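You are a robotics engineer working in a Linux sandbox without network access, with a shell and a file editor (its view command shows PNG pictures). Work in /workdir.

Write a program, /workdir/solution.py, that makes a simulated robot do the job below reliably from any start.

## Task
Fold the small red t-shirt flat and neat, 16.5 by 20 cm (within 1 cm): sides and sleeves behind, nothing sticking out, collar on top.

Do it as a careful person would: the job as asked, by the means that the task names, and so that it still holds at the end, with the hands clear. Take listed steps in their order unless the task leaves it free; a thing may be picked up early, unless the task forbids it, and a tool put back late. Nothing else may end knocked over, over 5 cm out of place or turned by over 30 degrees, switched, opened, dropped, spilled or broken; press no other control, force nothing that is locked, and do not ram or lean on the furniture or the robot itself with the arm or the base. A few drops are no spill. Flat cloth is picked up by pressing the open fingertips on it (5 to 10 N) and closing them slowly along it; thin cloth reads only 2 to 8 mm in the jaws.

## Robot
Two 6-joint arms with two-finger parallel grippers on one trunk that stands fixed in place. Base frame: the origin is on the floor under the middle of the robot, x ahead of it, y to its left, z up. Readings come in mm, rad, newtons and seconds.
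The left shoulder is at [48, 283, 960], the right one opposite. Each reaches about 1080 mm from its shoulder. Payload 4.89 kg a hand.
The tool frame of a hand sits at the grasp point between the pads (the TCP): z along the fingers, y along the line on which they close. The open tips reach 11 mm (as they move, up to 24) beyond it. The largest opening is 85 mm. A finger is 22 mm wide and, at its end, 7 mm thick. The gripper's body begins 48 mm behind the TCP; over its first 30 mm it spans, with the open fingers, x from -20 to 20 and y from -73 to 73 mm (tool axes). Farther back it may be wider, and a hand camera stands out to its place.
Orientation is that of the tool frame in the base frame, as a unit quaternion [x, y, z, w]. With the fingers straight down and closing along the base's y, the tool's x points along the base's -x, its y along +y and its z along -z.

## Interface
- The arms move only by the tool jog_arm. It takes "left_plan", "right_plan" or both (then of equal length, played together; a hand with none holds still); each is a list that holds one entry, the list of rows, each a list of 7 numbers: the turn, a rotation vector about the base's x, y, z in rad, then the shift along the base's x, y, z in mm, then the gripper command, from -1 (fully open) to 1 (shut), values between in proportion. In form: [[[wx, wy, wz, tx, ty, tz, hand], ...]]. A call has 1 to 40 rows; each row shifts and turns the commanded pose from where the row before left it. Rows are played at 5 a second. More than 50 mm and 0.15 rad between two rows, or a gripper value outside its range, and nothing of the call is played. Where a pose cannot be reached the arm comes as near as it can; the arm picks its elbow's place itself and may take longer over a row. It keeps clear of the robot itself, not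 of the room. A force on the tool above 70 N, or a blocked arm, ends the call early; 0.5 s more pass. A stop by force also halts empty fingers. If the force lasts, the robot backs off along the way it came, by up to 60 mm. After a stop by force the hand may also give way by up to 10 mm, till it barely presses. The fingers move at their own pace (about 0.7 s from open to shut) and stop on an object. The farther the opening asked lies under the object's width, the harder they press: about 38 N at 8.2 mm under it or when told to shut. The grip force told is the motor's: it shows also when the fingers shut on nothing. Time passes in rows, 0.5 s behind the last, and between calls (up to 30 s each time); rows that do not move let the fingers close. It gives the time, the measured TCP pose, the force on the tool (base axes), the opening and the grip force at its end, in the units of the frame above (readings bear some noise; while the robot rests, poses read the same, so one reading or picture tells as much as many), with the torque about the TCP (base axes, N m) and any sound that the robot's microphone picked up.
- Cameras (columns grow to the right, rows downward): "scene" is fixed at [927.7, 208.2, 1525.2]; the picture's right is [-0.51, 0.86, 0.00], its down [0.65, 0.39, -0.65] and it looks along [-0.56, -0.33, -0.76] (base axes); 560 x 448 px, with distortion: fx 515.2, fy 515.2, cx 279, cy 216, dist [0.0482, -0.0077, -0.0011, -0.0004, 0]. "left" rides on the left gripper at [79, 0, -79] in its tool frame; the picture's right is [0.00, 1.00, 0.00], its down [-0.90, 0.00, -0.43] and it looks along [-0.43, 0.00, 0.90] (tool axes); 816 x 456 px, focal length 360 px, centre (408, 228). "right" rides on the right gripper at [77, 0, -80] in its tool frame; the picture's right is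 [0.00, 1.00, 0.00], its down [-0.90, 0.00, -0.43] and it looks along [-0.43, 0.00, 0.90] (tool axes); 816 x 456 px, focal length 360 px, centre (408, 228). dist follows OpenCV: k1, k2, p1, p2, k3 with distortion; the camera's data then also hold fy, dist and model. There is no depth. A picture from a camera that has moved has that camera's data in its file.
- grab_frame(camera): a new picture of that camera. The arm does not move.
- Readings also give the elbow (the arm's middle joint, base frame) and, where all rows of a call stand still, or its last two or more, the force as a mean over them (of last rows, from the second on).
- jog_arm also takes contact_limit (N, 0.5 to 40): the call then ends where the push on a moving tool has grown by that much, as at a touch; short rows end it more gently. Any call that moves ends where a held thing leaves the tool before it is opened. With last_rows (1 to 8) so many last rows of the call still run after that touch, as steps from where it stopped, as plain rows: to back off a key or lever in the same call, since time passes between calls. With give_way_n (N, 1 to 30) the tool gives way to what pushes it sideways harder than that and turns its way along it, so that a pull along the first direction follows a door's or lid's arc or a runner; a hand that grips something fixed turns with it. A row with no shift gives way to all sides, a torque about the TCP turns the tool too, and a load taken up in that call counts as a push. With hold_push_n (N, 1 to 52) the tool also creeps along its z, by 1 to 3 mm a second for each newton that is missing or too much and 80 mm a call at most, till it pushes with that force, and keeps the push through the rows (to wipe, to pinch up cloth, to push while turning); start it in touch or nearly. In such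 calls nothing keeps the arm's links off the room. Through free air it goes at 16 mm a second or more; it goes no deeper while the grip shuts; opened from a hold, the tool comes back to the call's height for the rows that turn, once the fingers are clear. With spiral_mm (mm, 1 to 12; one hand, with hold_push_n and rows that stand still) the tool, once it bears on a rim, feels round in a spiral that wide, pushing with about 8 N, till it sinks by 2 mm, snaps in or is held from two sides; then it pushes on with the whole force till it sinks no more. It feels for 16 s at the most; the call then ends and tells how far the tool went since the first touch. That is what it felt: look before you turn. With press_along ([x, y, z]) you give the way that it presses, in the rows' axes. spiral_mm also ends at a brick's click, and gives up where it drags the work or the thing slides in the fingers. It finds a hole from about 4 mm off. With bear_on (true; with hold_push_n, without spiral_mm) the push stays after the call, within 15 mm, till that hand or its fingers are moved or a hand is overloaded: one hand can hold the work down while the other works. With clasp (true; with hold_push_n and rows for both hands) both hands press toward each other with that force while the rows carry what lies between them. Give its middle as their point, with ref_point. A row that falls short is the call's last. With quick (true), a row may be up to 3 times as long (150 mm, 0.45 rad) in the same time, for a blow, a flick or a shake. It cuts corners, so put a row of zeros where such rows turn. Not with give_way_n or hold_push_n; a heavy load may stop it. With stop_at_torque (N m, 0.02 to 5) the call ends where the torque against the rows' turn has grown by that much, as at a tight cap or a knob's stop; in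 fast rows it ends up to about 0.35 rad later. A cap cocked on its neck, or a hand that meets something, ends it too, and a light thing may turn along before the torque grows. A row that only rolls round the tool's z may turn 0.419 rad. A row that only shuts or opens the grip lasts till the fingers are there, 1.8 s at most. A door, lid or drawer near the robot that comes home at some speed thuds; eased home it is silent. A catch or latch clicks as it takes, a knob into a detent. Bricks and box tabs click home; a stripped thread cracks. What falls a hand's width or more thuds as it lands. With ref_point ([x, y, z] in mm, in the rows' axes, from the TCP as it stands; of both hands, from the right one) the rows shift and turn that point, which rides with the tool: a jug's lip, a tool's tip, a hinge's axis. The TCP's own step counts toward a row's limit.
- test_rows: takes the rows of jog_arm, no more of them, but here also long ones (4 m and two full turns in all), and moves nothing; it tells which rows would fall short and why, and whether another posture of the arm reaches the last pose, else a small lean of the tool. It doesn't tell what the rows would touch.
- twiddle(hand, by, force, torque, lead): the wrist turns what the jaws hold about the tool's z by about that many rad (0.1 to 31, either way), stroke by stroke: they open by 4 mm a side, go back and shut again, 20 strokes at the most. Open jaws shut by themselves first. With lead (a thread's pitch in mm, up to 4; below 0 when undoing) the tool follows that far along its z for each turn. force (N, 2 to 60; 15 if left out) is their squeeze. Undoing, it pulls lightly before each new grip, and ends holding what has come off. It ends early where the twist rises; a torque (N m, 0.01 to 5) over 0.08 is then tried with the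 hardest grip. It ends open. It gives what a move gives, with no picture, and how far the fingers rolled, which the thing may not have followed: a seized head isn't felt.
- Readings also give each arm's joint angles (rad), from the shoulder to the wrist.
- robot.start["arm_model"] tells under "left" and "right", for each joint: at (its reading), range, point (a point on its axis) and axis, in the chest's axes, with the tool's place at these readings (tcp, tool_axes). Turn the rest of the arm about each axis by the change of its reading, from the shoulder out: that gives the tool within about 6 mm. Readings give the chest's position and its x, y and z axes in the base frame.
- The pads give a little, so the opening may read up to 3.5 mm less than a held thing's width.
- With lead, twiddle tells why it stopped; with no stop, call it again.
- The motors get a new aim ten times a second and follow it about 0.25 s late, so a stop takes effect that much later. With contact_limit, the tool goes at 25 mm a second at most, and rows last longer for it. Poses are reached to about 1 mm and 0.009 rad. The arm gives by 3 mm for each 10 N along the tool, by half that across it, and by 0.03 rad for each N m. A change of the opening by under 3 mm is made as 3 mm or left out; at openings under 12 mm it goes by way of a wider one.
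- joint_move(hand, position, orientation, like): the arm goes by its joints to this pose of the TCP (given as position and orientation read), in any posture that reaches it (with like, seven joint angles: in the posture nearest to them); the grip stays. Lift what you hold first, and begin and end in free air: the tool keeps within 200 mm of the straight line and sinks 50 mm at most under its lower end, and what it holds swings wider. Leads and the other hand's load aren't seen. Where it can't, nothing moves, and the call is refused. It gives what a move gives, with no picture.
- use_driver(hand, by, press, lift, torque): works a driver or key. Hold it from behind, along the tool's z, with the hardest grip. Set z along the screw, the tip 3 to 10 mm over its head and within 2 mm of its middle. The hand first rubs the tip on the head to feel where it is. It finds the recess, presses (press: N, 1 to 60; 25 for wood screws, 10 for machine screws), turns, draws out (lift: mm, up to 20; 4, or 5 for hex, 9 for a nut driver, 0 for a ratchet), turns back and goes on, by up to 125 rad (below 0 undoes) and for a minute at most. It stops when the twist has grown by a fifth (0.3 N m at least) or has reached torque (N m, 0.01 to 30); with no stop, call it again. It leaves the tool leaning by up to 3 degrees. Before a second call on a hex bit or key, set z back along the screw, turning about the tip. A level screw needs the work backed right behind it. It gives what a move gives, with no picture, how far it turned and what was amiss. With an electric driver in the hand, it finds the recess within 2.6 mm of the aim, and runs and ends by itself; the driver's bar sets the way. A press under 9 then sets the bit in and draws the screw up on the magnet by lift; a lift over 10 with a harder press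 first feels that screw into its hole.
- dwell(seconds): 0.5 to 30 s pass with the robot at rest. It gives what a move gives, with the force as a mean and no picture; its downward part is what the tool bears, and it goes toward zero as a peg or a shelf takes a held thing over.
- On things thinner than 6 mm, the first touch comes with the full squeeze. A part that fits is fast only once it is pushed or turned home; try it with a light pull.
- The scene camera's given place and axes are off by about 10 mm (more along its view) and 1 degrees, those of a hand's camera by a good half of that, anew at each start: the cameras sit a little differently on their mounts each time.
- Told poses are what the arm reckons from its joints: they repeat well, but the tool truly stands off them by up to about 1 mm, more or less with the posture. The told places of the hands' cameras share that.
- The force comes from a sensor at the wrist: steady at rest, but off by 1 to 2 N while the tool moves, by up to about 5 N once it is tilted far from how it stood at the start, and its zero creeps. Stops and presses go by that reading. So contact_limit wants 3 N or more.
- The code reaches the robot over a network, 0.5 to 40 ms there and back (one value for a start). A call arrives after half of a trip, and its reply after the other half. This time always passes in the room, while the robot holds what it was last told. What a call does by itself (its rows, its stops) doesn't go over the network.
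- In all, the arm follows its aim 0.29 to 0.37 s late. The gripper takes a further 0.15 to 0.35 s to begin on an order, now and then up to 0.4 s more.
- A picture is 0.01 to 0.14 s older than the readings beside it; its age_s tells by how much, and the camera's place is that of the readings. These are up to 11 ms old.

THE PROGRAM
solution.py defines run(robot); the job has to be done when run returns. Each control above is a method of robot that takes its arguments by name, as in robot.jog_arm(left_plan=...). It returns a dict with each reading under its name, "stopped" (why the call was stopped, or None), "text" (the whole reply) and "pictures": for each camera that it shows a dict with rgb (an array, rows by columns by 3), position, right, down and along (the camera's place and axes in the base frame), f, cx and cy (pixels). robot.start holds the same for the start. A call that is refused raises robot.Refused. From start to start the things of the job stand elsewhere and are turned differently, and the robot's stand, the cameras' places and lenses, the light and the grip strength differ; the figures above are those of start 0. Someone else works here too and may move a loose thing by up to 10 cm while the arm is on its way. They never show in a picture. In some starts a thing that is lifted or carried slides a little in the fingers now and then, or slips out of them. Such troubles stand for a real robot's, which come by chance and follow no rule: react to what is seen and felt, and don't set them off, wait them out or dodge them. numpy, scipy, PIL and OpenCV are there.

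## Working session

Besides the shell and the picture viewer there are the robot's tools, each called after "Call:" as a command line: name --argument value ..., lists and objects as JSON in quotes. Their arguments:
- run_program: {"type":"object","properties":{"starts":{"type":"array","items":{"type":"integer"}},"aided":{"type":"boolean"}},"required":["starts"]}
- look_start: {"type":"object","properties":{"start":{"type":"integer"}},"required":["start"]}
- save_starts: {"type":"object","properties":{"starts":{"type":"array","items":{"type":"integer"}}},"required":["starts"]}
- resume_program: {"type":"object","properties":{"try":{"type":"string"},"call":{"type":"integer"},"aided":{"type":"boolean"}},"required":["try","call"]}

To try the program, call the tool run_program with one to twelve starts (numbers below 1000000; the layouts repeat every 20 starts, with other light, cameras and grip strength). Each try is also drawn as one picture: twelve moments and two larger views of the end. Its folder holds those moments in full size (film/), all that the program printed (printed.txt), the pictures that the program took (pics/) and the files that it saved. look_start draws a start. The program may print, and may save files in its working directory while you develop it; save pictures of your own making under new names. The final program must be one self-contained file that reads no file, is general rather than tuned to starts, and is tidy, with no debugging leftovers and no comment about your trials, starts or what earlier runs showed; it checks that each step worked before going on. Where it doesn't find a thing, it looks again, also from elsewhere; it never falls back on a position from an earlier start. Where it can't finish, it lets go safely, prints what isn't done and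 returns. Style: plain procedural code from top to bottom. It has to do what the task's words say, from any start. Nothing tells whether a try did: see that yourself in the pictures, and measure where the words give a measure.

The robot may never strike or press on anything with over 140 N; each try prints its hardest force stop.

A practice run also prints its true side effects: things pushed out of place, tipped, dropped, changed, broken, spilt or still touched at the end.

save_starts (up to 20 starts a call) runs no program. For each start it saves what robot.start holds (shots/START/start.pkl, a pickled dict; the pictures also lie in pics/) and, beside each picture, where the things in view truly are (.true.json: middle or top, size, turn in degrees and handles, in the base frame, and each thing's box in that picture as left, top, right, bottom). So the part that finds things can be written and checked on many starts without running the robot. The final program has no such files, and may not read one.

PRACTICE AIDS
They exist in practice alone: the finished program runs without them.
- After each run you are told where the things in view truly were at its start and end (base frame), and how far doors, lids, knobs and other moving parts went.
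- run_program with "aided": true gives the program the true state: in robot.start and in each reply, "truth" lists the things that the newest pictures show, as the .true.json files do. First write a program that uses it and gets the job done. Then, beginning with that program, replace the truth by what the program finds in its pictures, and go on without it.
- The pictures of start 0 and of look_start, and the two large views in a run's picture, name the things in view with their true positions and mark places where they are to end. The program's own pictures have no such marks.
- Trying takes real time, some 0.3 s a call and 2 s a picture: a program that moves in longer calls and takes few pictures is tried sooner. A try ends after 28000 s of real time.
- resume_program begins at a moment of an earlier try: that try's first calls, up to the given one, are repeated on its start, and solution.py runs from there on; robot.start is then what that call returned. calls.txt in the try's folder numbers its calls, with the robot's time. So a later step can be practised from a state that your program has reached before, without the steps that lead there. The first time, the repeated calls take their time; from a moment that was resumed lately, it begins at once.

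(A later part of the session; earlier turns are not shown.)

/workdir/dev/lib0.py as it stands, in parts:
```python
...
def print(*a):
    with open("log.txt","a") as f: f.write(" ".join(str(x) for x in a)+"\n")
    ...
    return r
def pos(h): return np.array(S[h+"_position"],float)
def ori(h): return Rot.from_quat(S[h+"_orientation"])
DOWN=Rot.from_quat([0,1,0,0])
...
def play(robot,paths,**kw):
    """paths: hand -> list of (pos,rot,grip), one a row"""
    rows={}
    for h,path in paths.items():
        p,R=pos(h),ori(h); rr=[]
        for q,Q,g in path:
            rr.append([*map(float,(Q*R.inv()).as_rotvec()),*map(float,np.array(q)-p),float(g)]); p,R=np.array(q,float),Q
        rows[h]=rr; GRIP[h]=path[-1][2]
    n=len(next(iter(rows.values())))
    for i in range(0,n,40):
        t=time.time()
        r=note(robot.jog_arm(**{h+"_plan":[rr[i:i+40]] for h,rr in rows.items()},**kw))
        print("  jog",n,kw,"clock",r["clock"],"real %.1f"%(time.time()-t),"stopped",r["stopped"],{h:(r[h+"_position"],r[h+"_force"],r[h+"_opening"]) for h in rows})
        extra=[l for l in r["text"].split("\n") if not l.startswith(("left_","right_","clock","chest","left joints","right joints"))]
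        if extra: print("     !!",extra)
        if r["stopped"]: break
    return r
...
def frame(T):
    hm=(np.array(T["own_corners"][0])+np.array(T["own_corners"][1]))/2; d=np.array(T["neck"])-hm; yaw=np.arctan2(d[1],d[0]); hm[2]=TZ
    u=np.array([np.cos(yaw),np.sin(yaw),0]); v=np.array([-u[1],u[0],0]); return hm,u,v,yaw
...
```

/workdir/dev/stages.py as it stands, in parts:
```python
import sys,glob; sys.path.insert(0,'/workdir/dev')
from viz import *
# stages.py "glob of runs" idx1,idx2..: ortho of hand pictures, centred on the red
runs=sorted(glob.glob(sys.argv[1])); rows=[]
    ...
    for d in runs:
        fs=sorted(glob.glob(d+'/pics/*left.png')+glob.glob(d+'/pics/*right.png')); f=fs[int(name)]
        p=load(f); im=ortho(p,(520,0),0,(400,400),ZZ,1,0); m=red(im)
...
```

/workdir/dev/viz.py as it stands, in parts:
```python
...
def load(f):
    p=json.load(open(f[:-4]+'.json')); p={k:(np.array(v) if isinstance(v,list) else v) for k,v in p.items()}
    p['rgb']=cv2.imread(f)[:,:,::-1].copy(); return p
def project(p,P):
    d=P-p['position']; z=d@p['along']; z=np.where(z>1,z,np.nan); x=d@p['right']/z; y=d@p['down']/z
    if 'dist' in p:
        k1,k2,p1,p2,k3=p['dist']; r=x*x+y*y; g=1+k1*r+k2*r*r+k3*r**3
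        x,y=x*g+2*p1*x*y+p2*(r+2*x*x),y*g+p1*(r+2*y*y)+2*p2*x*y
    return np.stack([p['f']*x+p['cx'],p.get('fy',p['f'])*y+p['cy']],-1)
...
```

View /workdir/pics/t.png

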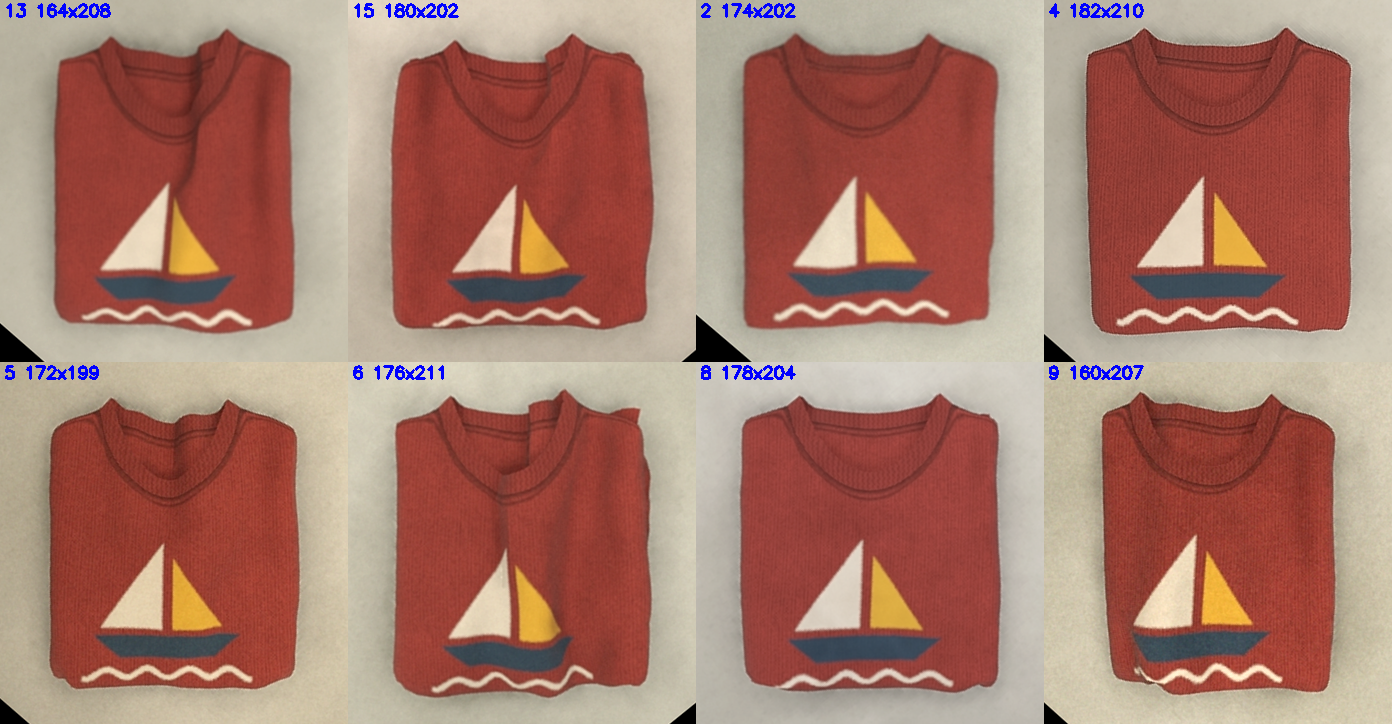

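View /workdir/pics/t2.png

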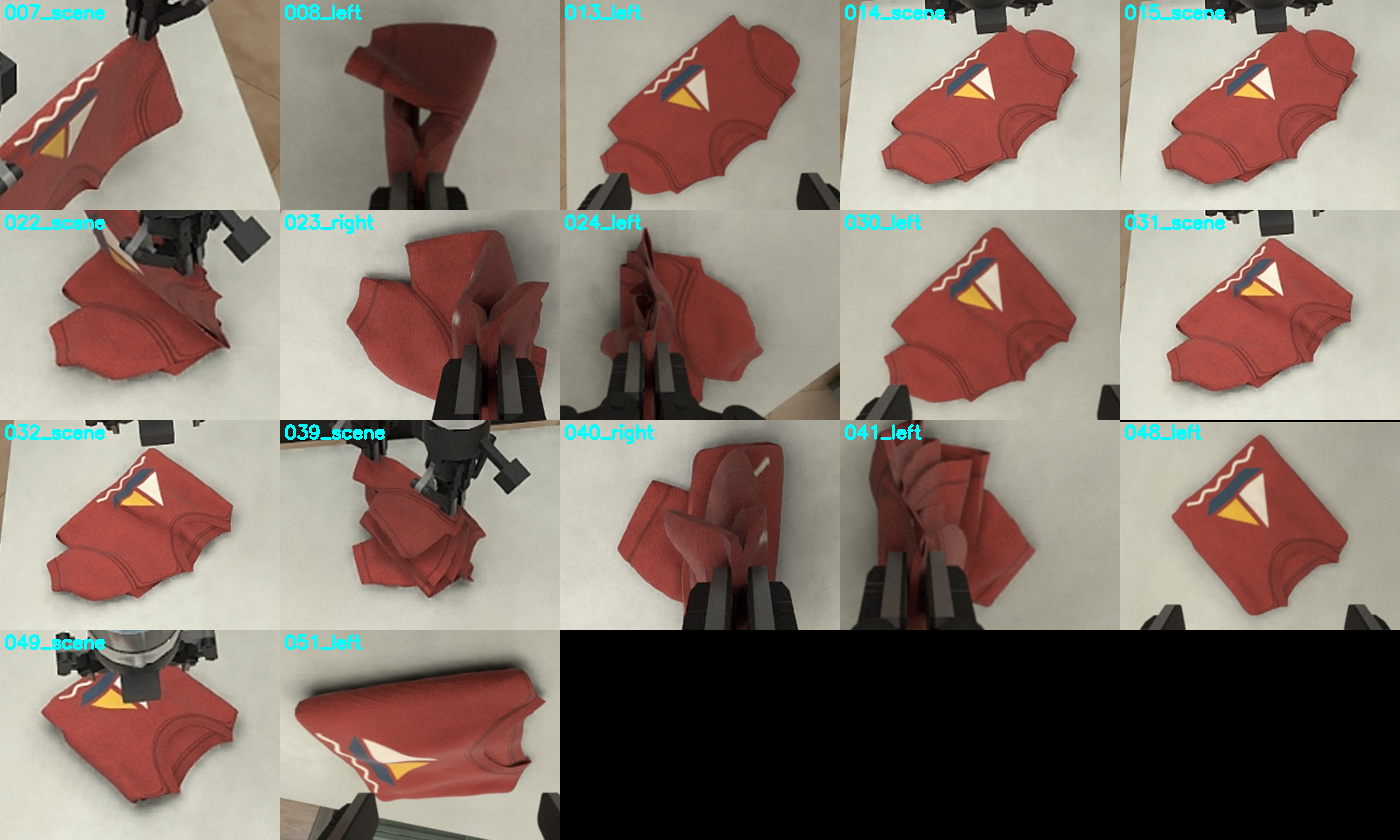

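```bash
cd /workdir; cat > dev/main.py <<'EOF'
"""Fold a t-shirt that lies face up on the table to 165 x 200 mm, collar on top.

Each of the three folds is made the same way: both hands pinch up the fold line, lift it till
the part beyond it hangs free, and lay it down again so that this part ends underneath.
The lower half goes under first, then each side with its sleeve.

A hand's pose is [x, y, z, yaw, lean about x, lean about y, opening]; x, y, z is the point
between the fingertips. A frame on the shirt is (origin, yaw): u runs to the collar, v across.
"""
import cv2
import numpy as np
from scipy.optimize import least_squares
from scipy.spatial.transform import Rotation

WIDTH, LENGTH, TOLERANCE = 165.0, 200.0, 10.0
HANDS = ("left", "right")
SIDE = {"left": 1, "right": -1}
FINGERS_DOWN = Rotation.from_quat([0, 1, 0, 0])
TIP = 24.0                  # how far the shut fingertips reach beyond the TCP
OPEN = 85.0
USUAL_TABLE = 750.0         # only aims the first look; the height is then measured
MAP = 320                   # half size of the top views, one pixel a millimetre
WORK_YAW = 0.75             # turned so far, the shirt leaves the wrists room for the side folds
HALF_PINCH, SIDE_PINCH = 34.0, 44.0
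HALF_INSET = 40.0
HALF_BULGE, SIDE_BULGE = 0.0, 3.0
PUSH = 7.0
HALF_TILT, SIDE_TILT = 0.6, 0.7
HALF_DRAG, FIRST_DRAG, SECOND_DRAG = 15.0, 15.0, 5.0
SET_DOWN = 9.0
FAR_INSET, NEAR_INSET = 28.0, 20.0
SIDE_IN, SIDE_UP = 155.0, 143.0


class Trouble(Exception):
    """A step that could not be done."""


# ---------------------------------------------------------------- moving

def axes(yaw):
    return np.array([np.cos(yaw), np.sin(yaw)]), np.array([-np.sin(yaw), np.cos(yaw)])


def place(frame, u, v):
    along, across = axes(frame[1])
    return frame[0] + np.multiply.outer(u, along) + np.multiply.outer(v, across)


def attitude(pose):
    return Rotation.from_rotvec([*pose[4:6], 0]) * Rotation.from_rotvec([0, 0, pose[3]]) * FINGERS_DOWN


def pose_of(job, hand):
    """The measured pose, with the opening last asked for."""
    turn = Rotation.from_quat(job["now"][hand + "_orientation"])
    fingers = turn.apply([0, 0, 1])
    lean = np.cross([0, 0, -1], fingers)
    lean *= np.arccos(min(1, -fingers[2])) / max(np.linalg.norm(lean), 1e-6)
    yaw = (Rotation.from_rotvec(-lean) * turn * FINGERS_DOWN.inv()).as_rotvec()[2]
    last = job["aim"][hand]
    yaw = last[3] + (yaw - last[3] + np.pi) % (2 * np.pi) - np.pi
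    return np.array([*(job["now"][hand + "_position"] + TIP * fingers), yaw, *lean[:2], last[6]])


def rows_through(job, way, step, turn):
    """Rows for each hand through the waypoints, each a dict of poses by hand."""
    poses = {hand: [pose_of(job, hand)] for hand in way[0]}
    for point in way:
        change = {hand: np.asarray(point[hand]) - poses[hand][-1] for hand in poses}
        count = max(max((np.linalg.norm(d[:3]) + TIP * np.linalg.norm(d[4:6])) / step,
                        np.linalg.norm(d[3:6]) / turn, 1) for d in change.values())
        count = int(np.ceil(count))
        for hand, d in change.items():
            start = poses[hand][-1]
            poses[hand] += [np.append(start[:6] + d[:6] * (i + 1) / count, point[hand][6]) for i in range(count)]
    rows = {}
    for hand, path in poses.items():
        turns = [attitude(pose) for pose in path]
        tcps = [pose[:3] - r.apply([0, 0, TIP]) for pose, r in zip(path, turns)]
        rows[hand] = [[*(turns[i] * turns[i - 1].inv()).as_rotvec().tolist(), *(tcps[i] - tcps[i - 1]).tolist(),
                       float(np.clip(1 - 2 * path[i][6] / OPEN, -1, 1))] for i in range(1, len(path))]
    return rows


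def move(job, way, step=45.0, **options):
    """Go through the waypoints; tells whether the last one was reached without a stop."""
    rows = rows_through(job, way, step, 0.14)
    job["aim"].update({hand: np.asarray(pose, float) for hand, pose in way[-1].items()})
    for i in range(0, len(next(iter(rows.values()))), 40):
        job["now"] = job["robot"].jog_arm(**{hand + "_plan": [r[i:i + 40]] for hand, r in rows.items()}, **options)
        if job["now"]["stopped"]:
            return False
    return all(np.linalg.norm(pose_of(job, hand)[:3] - job["aim"][hand][:3]) < 12 for hand in rows)


def in_reach(job, way):
    rows = rows_through(job, way, 1000.0, 1.5)
    try:
        reply = job["robot"].test_rows(**{hand + "_plan": [r] for hand, r in rows.items()})
    except job["robot"].Refused:
        return False
    return "fall short" not in reply["text"]


def shifted(poses, shift=(0, 0, 0), opening=None):
    return {hand: np.array([*(pose[:3] + np.asarray(shift)), *pose[3:6], pose[6] if opening is None else opening])
            for hand, pose in poses.items()}


def both_poses(job):
    return {hand: pose_of(job, hand) for hand in HANDS}


def rest_pose(job, hand, yaw=0.0, opening=OPEN):
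    return np.array([450, 340 * SIDE[hand], job["table"] + 240, yaw, 0, 0, opening])


# ---------------------------------------------------------------- seeing

def redness(rgb):
    r, g, b = np.moveaxis(rgb.astype(np.float32), -1, 0)
    return (r - g - np.abs(g - b)) / (r + 10)


def largest_part(mask):
    count, labels, stats, _ = cv2.connectedComponentsWithStats(mask.astype(np.uint8))
    return labels == 1 + np.argmax(stats[1:, cv2.CC_STAT_AREA]) if count > 1 else mask


def disc(radius):
    return cv2.getStructuringElement(cv2.MORPH_ELLIPSE, (2 * radius + 1, 2 * radius + 1))


def outline(red):
    """The shirt's area, its print included, from the red pixels of a top view."""
    closed = cv2.morphologyEx(red.astype(np.uint8), cv2.MORPH_CLOSE, disc(4))
    contours, _ = cv2.findContours(largest_part(closed).astype(np.uint8), cv2.RETR_EXTERNAL, cv2.CHAIN_APPROX_NONE)
    return cv2.drawContours(np.zeros_like(closed), contours, -1, 1, cv2.FILLED) > 0


def project(picture, points, height, mount=np.zeros(6)):
    """Pixels of points on a level plane, and which of them are in view and clear of the open fingers."""
    camera = np.array([picture["right"], picture["down"], picture["along"]], float).T
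    rays = np.concatenate([points, np.full(points.shape[:-1] + (1,), height)], -1) - picture["position"]
    rays = (rays @ camera - mount[:3]) @ Rotation.from_rotvec(mount[3:6]).as_matrix()
    x, y = np.moveaxis(rays[..., :2] / np.maximum(rays[..., 2:], 1), -1, 0)
    square = np.minimum(x * x + y * y, 3)
    k1, k2, p1, p2, k3 = picture.get("dist", np.zeros(5))
    gain = 1 + square * (k1 + square * (k2 + square * k3))
    column = picture["cx"] + picture["f"] * (x * gain + 2 * p1 * x * y + p2 * (square + 2 * x * x))
    row = picture["cy"] + picture.get("fy", picture["f"]) * (y * gain + p1 * (square + 2 * y * y) + 2 * p2 * x * y)
    rows, columns = picture["rgb"].shape[:2]
    seen = (rays[..., 2] > 1) & (square < 3) & (column > 1) & (column < columns - 2) & (row > 1) & (row < rows - 2)
    if picture["camera"] in HANDS:
        seen &= (y < 0.08) | (np.abs(x) < picture["gap"] / 220 - 0.13)
    return column.astype(np.float32), row.astype(np.float32), seen


def grid(frame, step=1):
    ticks = np.arange(-MAP, MAP + 1, step, dtype=float)
    return place(frame, *np.meshgrid(ticks, ticks, indexing="ij"))


def top_view(picture, frame, height, mount=np.zeros(6), step=1):
    """The picture as from straight above: rows run along the frame's u, columns along its v."""
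    column, row, seen = project(picture, grid(frame, step), height, mount)
    return cv2.remap(np.ascontiguousarray(picture["rgb"]), column, row, cv2.INTER_LINEAR), seen


def take(job, camera, reply=None):
    reply = reply or job["robot"].grab_frame(camera=camera)
    return {**reply["pictures"][camera], "camera": camera, "gap": job["now"].get(camera + "_opening")}


def look_from(job, spot, yaw=0.0, pitch=0.25, distance=480.0):
    """A picture from the measuring hand, its camera aimed at the spot; the other hand stands aside."""
    eye = job["eye"]
    pose = np.array([0, 0, 0, yaw, *(pitch * axes(yaw)[1]), OPEN])
    turn = attitude(pose)
    pose[:3] = [*spot, job["table"]] - turn.apply(job["sight"] * distance + job["lens"] - [0, 0, TIP])
    poses = {hand: pose if hand == eye else rest_pose(job, hand) for hand in HANDS}
    move(job, [poses])
    return take(job, eye)


def spot_shirt(job, pictures):
    """Roughly where the shirt lies, or None."""
    frame = (np.array([520.0, 0.0]), 0.0)
    points = grid((np.zeros(2), 0.0), 4) * 1.6 + frame[0]
    votes = np.zeros(points.shape[:2], bool)
    for picture in pictures:
        column, row, seen = project(picture, points, job["table"])
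        votes |= seen & (cv2.remap(redness(picture["rgb"]), column, row, cv2.INTER_LINEAR) > 0.3)
    shirt = largest_part(votes)
    return points[shirt].mean(0) if shirt.sum() * 6.4 ** 2 > 0.5 * WIDTH * LENGTH else None


def calibrate(pictures, spot, height):
    """The camera's offset on its mount and the cloth's height that make all pictures agree, and the misfit."""
    points = grid((spot, 0.0), 3)
    reds = [np.clip((redness(picture["rgb"]) - 0.12) / 0.3, 0, 1) for picture in pictures]

    def samples(guess, maps):
        pixels = [project(picture, points, guess[6], guess[:6]) for picture in pictures]
        return (np.array([cv2.remap(m, c, r, cv2.INTER_LINEAR) for m, (c, r, _) in zip(maps, pixels)]),
                np.array([seen for _, _, seen in pixels]))

    def spread(values, seen):
        mean = (values * seen).sum(0) / np.maximum(seen.sum(0), 1)
        return (values - mean)[seen]

    sweep = [np.array([0, 0, 0, 0, 0, 0, h]) for h in height + np.arange(-120, 121, 15.0)]
    guess = min(sweep, key=lambda g: np.mean(spread(*samples(g, reds)) ** 2))
    usual = np.array([6, 6, 6, 0.01, 0.01, 0.01, 20])
    for blur in (6, 2.5, 1.2):
        maps = [cv2.GaussianBlur(red, (0, 0), blur) for red in reds]
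        seen = np.array([cv2.erode(s.astype(np.uint8), disc(int(blur) + 1)) > 0 for s in samples(guess, maps)[1]])

        def misfit(g):
            return np.append(spread(samples(g, maps)[0], seen), 0.15 * g[:6] / usual[:6])

        def slopes(g):
            return np.array([(misfit(g + d) - misfit(g - d)) / (2 * d.sum()) for d in np.diag(usual * 0.05)]).T

        guess = least_squares(misfit, guess, slopes, x_scale=usual, max_nfev=12).x
    values, seen = samples(guess, reds)
    return guess[:6], guess[6], np.sum(np.abs(spread(values, seen)) > 0.45) / max(values[seen].sum(), 1)


def mosaic(job, pictures, frame):
    views = [top_view(picture, frame, job["cloth"], job["mount"]) for picture in pictures]
    count = sum(seen.astype(np.float32) for _, seen in views)
    total = sum(rgb * seen[..., None].astype(np.float32) for rgb, seen in views)
    return total / np.maximum(count, 1)[..., None], count > 0


def mirror_axis(mask):
    """The middle of a flat shirt's area, the direction to its collar and how alike its two sides are."""
    points = np.argwhere(mask)[::7].astype(float)
    middle = points.mean(0)
    points -= middle
    soft = cv2.GaussianBlur(mask.astype(np.float32), (0, 0), 2)

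    def likeness(yaw):
        across = axes(yaw)[1]
        mirrored = np.rint(middle + points - 2 * np.outer(points @ across, across)).astype(int)
        return soft[tuple(np.clip(mirrored, 0, 2 * MAP).T)].mean()

    yaw = max(np.radians(np.arange(-90, 90, 2.0)), key=likeness)
    yaw = max(yaw + np.radians(np.arange(-2, 2, 0.1)), key=likeness)
    u, v = (points @ axis for axis in axes(yaw))
    sleeves_at = u[np.abs(v) > 0.85 * np.abs(v).max()].mean()
    return middle - MAP, yaw if sleeves_at > 0 else yaw + np.pi, likeness(yaw)


def edge(mask, sign):
    """For each row of the mask, how far it reaches to that side of the middle (nan where it is empty)."""
    reach = np.where(mask, sign * (np.arange(2 * MAP + 1) - MAP) + 0.5, -np.inf).max(1)
    return np.where(mask.any(1), reach, np.nan)


def find_shirt(job):
    """Look for the shirt in the start pictures, then from other places."""
    spot = spot_shirt(job, [take(job, camera, job["now"]) for camera in job["now"]["pictures"]])
    for guess in ([450, 0], [650, 150], [450, 300], [450, -200]):
        if spot is None:
            spot = spot_shirt(job, [look_from(job, guess), take(job, "scene")])
    if spot is None:
        raise Trouble("no red shirt was found")
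    return spot


def choose_eye(job, hand):
    picture = job["robot"].start["pictures"][hand]
    into_tool = Rotation.from_quat(job["robot"].start[hand + "_orientation"]).inv()
    job["eye"] = hand
    job["lens"] = into_tool.apply(np.subtract(picture["position"], job["robot"].start[hand + "_position"]))
    job["sight"] = into_tool.apply(picture["along"])


def survey(job, spot):
    """Calibrate the hand's camera on the flat shirt and measure it.

    The shirt's frame gets its origin in the middle of the chest part that is to stay on top."""
    for _ in range(4):
        pictures = [look_from(job, spot + [40, 0], 0.0, 0.25, 500.0)]
        seen_at = spot_shirt(job, pictures)
        spot = spot if seen_at is None else seen_at
        pictures += [look_from(job, spot + 40 * axes(yaw)[0], yaw, pitch, distance)
                     for yaw, pitch, distance in ((1.3 * SIDE[job["eye"]], 0.1, 440.0),
                                                  (-1.3 * SIDE[job["eye"]], 0.3, 480.0))]
        job["mount"], job["cloth"], misfit = calibrate(pictures, spot, job["table"])
        rgb, seen = mosaic(job, pictures, (spot, 0.0))
        mask = outline(redness(rgb) > 0.27)
        if mask.sum() < 2 * WIDTH * LENGTH:
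            continue
        middle, yaw, likeness = mirror_axis(mask)
        whole = seen[cv2.dilate(mask.astype(np.uint8), disc(3)) > 0].mean() > 0.999
        spot = spot + middle
        print("survey", job["mount"].round(3), job["cloth"], misfit, likeness, whole, spot, yaw)
        if misfit < 0.01 and likeness > 0.93 and whole:
            break
    else:
        raise Trouble("the shirt could not be measured; it may not lie open and flat")
    job["table"] = job["cloth"] - 3
    mask = outline(redness(mosaic(job, pictures, (spot, yaw))[0]) > 0.27)
    job["frame"] = (place((spot, yaw), np.nanmax(edge(mask.T, 1)) - LENGTH / 2, 0), yaw)
    rgb, seen = mosaic(job, pictures, job["frame"])
    job["mask"] = job["flat"] = outline(redness(rgb) > 0.27)
    job["chest"] = chest_of(redness(rgb))
    job["layers"] = 2


def chest_of(view):
    half_u, half_v = int(LENGTH / 2) - 16, int(WIDTH / 2) - 22
    return np.ascontiguousarray(view[MAP - half_u:MAP + half_u + 1, MAP - half_v:MAP + half_v + 1], np.float32)


def match_chest(job, picture, frame, height):
    """The frame of the chest as it lies now, found by its print, and the quality of the match."""
    for step, turns in ((3, np.radians(np.arange(-48, 49, 4.0))), (1, np.radians(np.arange(-3, 3.1, 0.5)))):
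        chest = cv2.GaussianBlur(job["chest"], (0, 0), step)[::step, ::step]
        rgb, _ = top_view(picture, frame, height, job["mount"])
        view = cv2.GaussianBlur(redness(rgb), (0, 0), step)
        best = (-1, frame)
        for turn in turns:
            turned = cv2.warpAffine(view, cv2.getRotationMatrix2D((MAP, MAP), -np.degrees(turn), 1), view.shape)
            _, score, _, (j, i) = cv2.minMaxLoc(cv2.matchTemplate(turned[::step, ::step], chest, cv2.TM_CCOEFF_NORMED))
            u, v = np.array([i, j]) * step + np.array(job["chest"].shape) // 2 - MAP
            if score > best[0]:
                best = (score, (place((frame[0], frame[1] + turn), u, v), frame[1] + turn))
        score, frame = best
    return frame, score


def look(job, frame):
    """Find the shirt anew near this frame and note its frame and outline; returns the chest's match."""
    top = job["cloth"] + 1.8 * (job["layers"] - 2)
    for attempt, yaw in enumerate((0.0, 0.6, -0.6)):
        picture = look_from(job, frame[0] + 10 * axes(yaw)[0], yaw, 0.4, 440.0)
        found, score = match_chest(job, picture, frame, top)
        rgb, seen = top_view(picture, found, (top + job["cloth"]) / 2, job["mount"])
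        mask = outline((redness(rgb) > 0.27) & seen)
        if score > 0.6 and (np.linalg.norm(found[0] - frame[0]) < 45 or attempt == 2):
            job["frame"], job["mask"] = found, mask
            print("look", found, score, measure(job))
            return score
        spot = found[0] if score > 0.6 else spot_shirt(job, [picture, take(job, "scene")])
        frame = frame if spot is None else (spot, frame[1])
    raise Trouble("the shirt's chest was not found lying face up")


def measure(job):
    """Width and length of the smallest rectangle round the shirt, and the share of it that the shirt fills."""
    _, sizes, angle = cv2.minAreaRect(np.argwhere(job["mask"]).astype(np.float32))
    length, width = np.add(sizes, 1) if abs(np.cos(np.radians(angle))) > 0.707 else np.add(sizes, 1)[::-1]
    return width, length, job["mask"].sum() / (width * length)


def has_moved(job):
    """Whether the measuring hand's close view disagrees with the outline last seen."""
    picture = take(job, job["eye"])
    rgb, seen = top_view(picture, job["frame"], job["cloth"] + 0.9 * (job["layers"] - 2), job["mount"])
    near = np.linalg.norm(grid(job["frame"]) - picture["position"][:2], axis=-1) < 150
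    mask = job["mask"].astype(np.uint8)
    red = redness(rgb) > 0.27
    bare = ~red & (rgb[..., 1] > 0.6 * np.median(rgb[..., 0][seen & red])) if (seen & red).any() else ~red
    plain = cv2.erode(mask, disc(10)) > 0
    chest_of_map = (slice(MAP - int(LENGTH / 2) - 20, MAP + int(LENGTH / 2)), slice(MAP - 72, MAP + 72))
    plain[chest_of_map] = False
    wrong = seen & near & ((red & (cv2.dilate(mask, disc(10)) == 0)) | (bare & plain))
    count = cv2.morphologyEx(wrong.astype(np.uint8), cv2.MORPH_OPEN, disc(1)).sum()
    print("moved?", count)
    return count > 100000


# ---------------------------------------------------------------- folding

def on_line(line, offset, height, tilt=0.0, opening=0.0):
    """Both hands on the fold line, moved by offset to the side of the flap and leaning that way."""
    out = line["out"]
    return {hand: np.array([*(line["spots"][hand] + offset * out), line["table"] + height, line["yaws"][hand],
                            -tilt * out[1], tilt * out[0], opening]) for hand in HANDS}


def spread_line(line, extra):
    """The same line with each hand so much farther from the other."""
    apart = line["spots"]["left"] - line["spots"]["right"]
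    apart /= np.linalg.norm(apart)
    return {**line, "spots": {hand: line["spots"][hand] + SIDE[hand] * extra * apart for hand in HANDS}}


def half_line(job, frame):
    """The line across the body, with the hand cameras on the outside."""
    u = HALF_BULGE - LENGTH / 2
    spots = {hand: place(frame, u, SIDE[hand] * (edge(job["flat"], SIDE[hand])[MAP + int(u) - 20] - HALF_INSET))
             for hand in HANDS}
    return {"spots": spots, "out": -axes(frame[1])[0], "table": job["table"],
            "yaws": {hand: frame[1] - SIDE[hand] * np.pi / 2 for hand in HANDS}}


def side_line(job, frame, sign, v_near, v_far):
    """A line from the half fold to the shoulder, with the hand cameras on the outside."""
    near, far = ("right", "left") if frame[1] > 0 else ("left", "right")
    shoulder = edge(job["flat"].T, 1)[MAP + sign * int(WIDTH / 2)]
    spots = {near: place(frame, job["crease"] + NEAR_INSET, sign * v_near),
             far: place(frame, shoulder - FAR_INSET, sign * v_far)}
    return {"spots": spots, "out": sign * axes(frame[1])[1], "table": job["table"],
            "yaws": {near: frame[1], far: frame[1] - SIDE[far] * np.pi}}


def approach(job, line, opening):
    halfway = {hand: rest_pose(job, hand, line["yaws"][hand] / 2, opening) for hand in HANDS}
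    return [halfway, on_line(spread_line(line, 40), 0, 130, 0, opening), on_line(line, 0, 55, 0, opening),
            on_line(line, 0, 26, 0, opening)]


def withdraw(job):
    """Raise both hands, part them and bring them to their own sides."""
    poses = both_poses(job)
    apart = np.append(poses["left"][:2] - poses["right"][:2], 0)
    apart *= 40 / np.linalg.norm(apart)
    up = {hand: np.array([*pose[:2], max(pose[2], job["table"] + 90), *pose[3:]]) for hand, pose in poses.items()}
    parted = {hand: np.array([*(pose[:3] + SIDE[hand] * apart + [0, 0, 60]), pose[3], 0, 0, pose[6]])
              for hand, pose in up.items()}
    move(job, [up, parted, {hand: rest_pose(job, hand, pose[3] / 2) for hand, pose in poses.items()}])


def holding(job):
    return all(1.2 < job["now"][hand + "_opening"] < 15 for hand in HANDS)


def pinch(job, line, opening):
    """Pinch up the line with both hands; tells whether both hold it."""
    if not move(job, approach(job, line, opening)):
        raise Trouble("the hands could not get to the fold line")
    move(job, [on_line(line, 0, -12, 0, opening)], step=5, contact_limit=4)
    if has_moved(job):
        return False
    touch = both_poses(job)
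    widths = [opening, opening, *np.linspace(opening, 12, int(opening - 12) // 4 + 1), 0, 0]
    move(job, [shifted(touch, opening=width) for width in widths], hold_push_n=PUSH)
    line["table"] = job["table"] = min(pose[2] for pose in both_poses(job).values()) - 0.4 - 0.7 * job["layers"]
    print("pinch", job["table"], [job["now"][hand + "_opening"] for hand in HANDS])
    return holding(job)


def let_go(job, opening=24.0):
    """Open the upper finger only, and draw the fingers back along their length."""
    opened, back = {}, {}
    for hand, pose in both_poses(job).items():
        closing, fingers = attitude(pose).apply([[0, 1, 0], [0, 0, 1]])
        rise = closing * closing[2] * (opening - job["now"][hand + "_opening"]) / 2 / max(abs(closing[2]), 0.4)
        opened[hand] = np.array([*(pose[:3] + rise), *pose[3:6], opening])
        back[hand] = np.array([*(opened[hand][:3] - 40 * fingers), *pose[3:6], opening])
    move(job, [opened] * 4 + [back], step=15)


def lay_down(line, reach, tuck, tilt, drag):
    """From hanging free, down a slope to the side of the flap, so that the flap trails underneath."""
    end = drag - tuck
    return [on_line(line, -0.8 * reach, 0.9 * reach - tuck), on_line(line, -0.45 * reach, 0.55 * reach - 0.5 * tuck, 0.3 * tilt),
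            on_line(line, end - 28, 34, 0.8 * tilt), on_line(line, end, SET_DOWN, tilt)]


def half_way(job, target):
    line = spread_line(half_line(job, job["frame"]), 2)
    goal = spread_line(half_line(job, target), 2)
    tuck, reach = HALF_PINCH / 2 - 3, LENGTH + 5
    lift = [on_line(line, -tuck, 35), on_line(line, -50, 140), on_line(line, -70, reach + 15)]
    return lift, [on_line(goal, -reach - 10, reach + 10), on_line(goal, -reach + 5, reach - 15)] + lay_down(goal, reach, tuck, HALF_TILT, HALF_DRAG)


def side_way(line, drag):
    line = spread_line(line, 1)
    tuck = SIDE_PINCH / 2 - 3
    lift = [on_line(line, -tuck, 35), on_line(line, -45, 0.66 * SIDE_UP), on_line(line, -95, 0.97 * SIDE_UP), on_line(line, -SIDE_IN, SIDE_UP)]
    return lift, lay_down(line, SIDE_IN + 5, tuck, SIDE_TILT, drag)


def choose_work_place(job):
    """Where to lay the half-folded shirt: inside the area it covers now, turned so that all folds are in reach."""
    middle = grid(job["frame"])[job["mask"]].mean(0)
    sign = 1 if middle[1] + 150 * job["frame"][1] > 0 else -1
    job["crease"] = -LENGTH / 2
    for nearer in (0, 25, 50):
        for yaw in (sign * WORK_YAW, -sign * WORK_YAW):
            target = (place((middle, job["frame"][1]), -nearer, 0), yaw)
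            ways = [approach(job, half_line(job, job["frame"]), OPEN) + sum(half_way(job, target), [])]
            for side in (1, -1):
                line = side_line(job, target, side, WIDTH / 2, WIDTH / 2)
                ways.append(approach(job, line, OPEN) + sum(side_way(line, FIRST_DRAG + 15), []))
            if all(in_reach(job, way) for way in ways):
                return target
    raise Trouble("the folds are out of the arms' reach")


def carry(job, lift, lay):
    for way, step in ((lift, 25), (lay, 20)):
        if not (move(job, way, step) and holding(job)):
            return False
    return True


def fold_half(job):
    for _ in range(4):
        target = choose_work_place(job)
        if pinch(job, half_line(job, job["frame"]), HALF_PINCH):
            break
        let_go(job, HALF_PINCH)
        withdraw(job)
        look(job, job["frame"])
    else:
        raise Trouble("the shirt could not be pinched up")
    carry(job, *half_way(job, target))
    let_go(job, 20.0)
    withdraw(job)
    job["layers"] = 4
    look(job, (place(target, -HALF_DRAG, 0), target[1]))
    job["crease"] = -np.nanmedian(edge(job["mask"].T, -1)[MAP - 110:MAP + 110])
    print("crease", job["crease"], np.nanmax(edge(job["mask"].T, 1)))


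def fold_side(job, sign, first):
    for _ in range(4):
        v_near = v_far = WIDTH / 2 - SIDE_BULGE
        if not first:
            other = edge(job["mask"], -sign)
            rows = np.arange(int(job["crease"]) + 15, int(LENGTH / 2) - 35)
            fit = np.polyfit(rows, other[MAP + rows], 1)
            v_near, v_far = WIDTH - SIDE_BULGE - np.polyval(fit, [job["crease"] + NEAR_INSET, LENGTH / 2 - 50])
            print("other edge", other[MAP + rows[::15]], v_near, v_far)
        line = side_line(job, job["frame"], sign, v_near, v_far)
        if pinch(job, line, SIDE_PINCH):
            break
        let_go(job, SIDE_PINCH)
        withdraw(job)
        look(job, job["frame"])
    else:
        raise Trouble("the side could not be pinched up")
    carry(job, *side_way(line, FIRST_DRAG if first else SECOND_DRAG))
    let_go(job)
    withdraw(job)
    job["layers"] += 3
    look(job, job["frame"])
    job["crease"] = -np.nanmedian(edge(job["mask"].T, -1)[MAP - 70:MAP + 70])


def run(robot):
    job = {"robot": robot, "now": robot.start, "table": USUAL_TABLE,
           "aim": {hand: np.array([0, 0, 0, 0, 0, 0, OPEN]) for hand in HANDS}}
    try:
        choose_eye(job, "left")
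        spot = find_shirt(job)
        choose_eye(job, "left" if spot[1] > 0 else "right")
        survey(job, spot)
        fold_half(job)
        sign = 1 if job["frame"][1] > 0 else -1
        fold_side(job, sign, True)
        fold_side(job, -sign, False)
        print("Folded: %.0f x %.0f mm, fill %.3f" % measure(job))
    except (Trouble, robot.Refused) as trouble:
        print("Not done:", trouble)
    return job
EOF
cat > dev/offcal.py <<'EOF'
import sys,glob,time,pickle; sys.path.insert(0,'/workdir/dev')
from viz import load,json,os
from main import *
for d in sorted(glob.glob('/workdir/runs/006_*')):
    st=int(d.split('start')[-1]); T=json.load(open(f'/workdir/shots/{st}/pics/000_scene.true.json'))['things'][0]
    ps=[{**load(f),'camera':'left','gap':85} for f in sorted(glob.glob(d+'/pics/*left.png'))[1:4]]
    t=time.time(); spot=np.array(T['centre'][:2])+[10,-10]
    mount,h,mis=calibrate(ps,spot,750.); job=dict(mount=mount,cloth=h)
    mask=outline(redness(mosaic(job,ps,(spot,0.))[0])>.27); mid,yaw,lk=mirror_axis(mask); fr=(spot+mid,yaw)
    mask=outline(redness(mosaic(job,ps,fr)[0])>.27)
    top=np.nanmax(edge(mask.T,1)); neck=edge(mask.T,1)[MAP]; hem=np.nanmedian(edge(mask.T,-1)[MAP-120:MAP+120])
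    hm=(np.array(T['own_corners'][0])+T['own_corners'][1])[:2]/2; dd=np.array(T['neck'][:2])-hm
    print(st,mount.round(3),round(h,1),'mis %.4f lk %.3f'%(mis,lk),'yawerr %.2f'%np.degrees(yaw-np.arctan2(dd[1],dd[0])),'neck',(place(fr,neck,0)-T['neck'][:2]).round(1),'hem',(place(fr,-hem,0)-hm).round(1),'L',top+hem,'W',np.nanmedian((edge(mask,1)+edge(mask,-1))[MAP-150:MAP-50]),'%.1fs'%(time.time()-t))
for st in range(20):
    s=pickle.load(open(f'/workdir/shots/{st}/start.pkl','rb')); T=json.load(open(f'/workdir/shots/{st}/pics/000_scene.true.json'))['things'][0]
    job=dict(now=s,table=750.); sp=spot_shirt(job,[take(job,c,s) for c in s['pictures']]); print(st,(sp-T['centre'][:2]).round(),[(round(p['f']),'dist' in p) for p in s['pictures'].values()],end=' | ')
EOF
python3 dev/offcal.py
```

```text
13 [ 4.923e+00  3.715e+00 -1.707e+00 -1.000e-03  7.000e-03  2.200e-02] 743.8 mis 0.0000 lk 0.990 yawerr -0.51 neck [-3.2 -3.4] hem [1.4 0.5] L 394.0 W 295.0 4.5s
15 [ 7.980e-01  4.461e+00 -7.000e-03  3.000e-03  5.000e-03  5.000e-03] 742.8 mis 0.0000 lk 0.990 yawerr 0.31 neck [-1.6  0.9] hem [ 1.1 -1.5] L 396.0 W 298.0 3.8s
2 [-1.95e+00  3.10e+00 -5.67e-01 -3.00e-03  7.00e-03 -4.00e-03] 741.9 mis 0.0000 lk 0.990 yawerr 0.34 neck [-3.2  0.8] hem [ 2.1 -1.3] L 394.0 W 295.0 4.7s
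6 [-2.871e+00  2.774e+00  8.972e+00  1.000e-03  1.100e-02  0.000e+00] 743.2 mis 0.0001 lk 0.990 yawerr -0.18 neck [-0.4 -1.9] hem [ 0.3 -0.8] L 398.0 W 299.0 4.7s
8 [-3.239e+00 -4.022e+00  9.182e+00 -6.000e-03 -4.000e-03 -1.200e-02] 740.8 mis 0.0000 lk 0.990 yawerr 0.52 neck [-3.1  1.8] hem [ 2. -2.] L 394.0 W 297.0 3.5s
9 [ 1.539 -2.559 -2.676 -0.     0.005 -0.015] 743.3 mis 0.0001 lk 0.990 yawerr 0.50 neck [-1.   1.9] hem [ 1.  -1.3] L 397.0 W 298.0 3.8s
0 [ 0. -5.] [(515, True), (360, False), (360, False)] | 1 [14. 13.] [(613, True), (360, False), (360, False)] | 2 [-8. 14.] [(499, True), (360, False), (360, False)] | 3 [ 4. 14.] [(613, True), (360, False), (360, False)] | 4 [-12. -26.] [(613, True), (360, False), (360, False)] | 5 [  5. -13.] [(564, True), (360, False), (360, False)] | 6 [9. 7.] [(505, True), (360, False), (360, False)] | 7 [ 3. 15.] [(613, True), (360, False), (360, False)] | 8 [ 9. 15.] [(590, True), (360, False), (360, False)] | 9 [-12.   5.] [(613, True), (360, False), (360, False)] | 10 [ 8. -1.] [(613, True), (360, False), (360, False)] | 11 [5. 7.] [(524, True), (360, False), (360, False)] | 12 [19. -2.] [(613, True), (360, False), (360, False)] | 13 [-10. -10.] [(551, True), (360, False), (360, False)] | 14 [ 7. 16.] [(554, True), (360, False), (360, False)] | 15 [-1.  1.] [(484, True), (360, False), (360, False)] | 16 [-13.  17.] [(580, True), (360, False), (360, False)] | 17 [-5.  1.] [(460, True), (360, False), (360, False)] | 18 [-11.  10.] [(584, True), (360, False), (360, False)] | 19 [  0. -12.] [(496, True), (360, False), (360, False)] | 
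```

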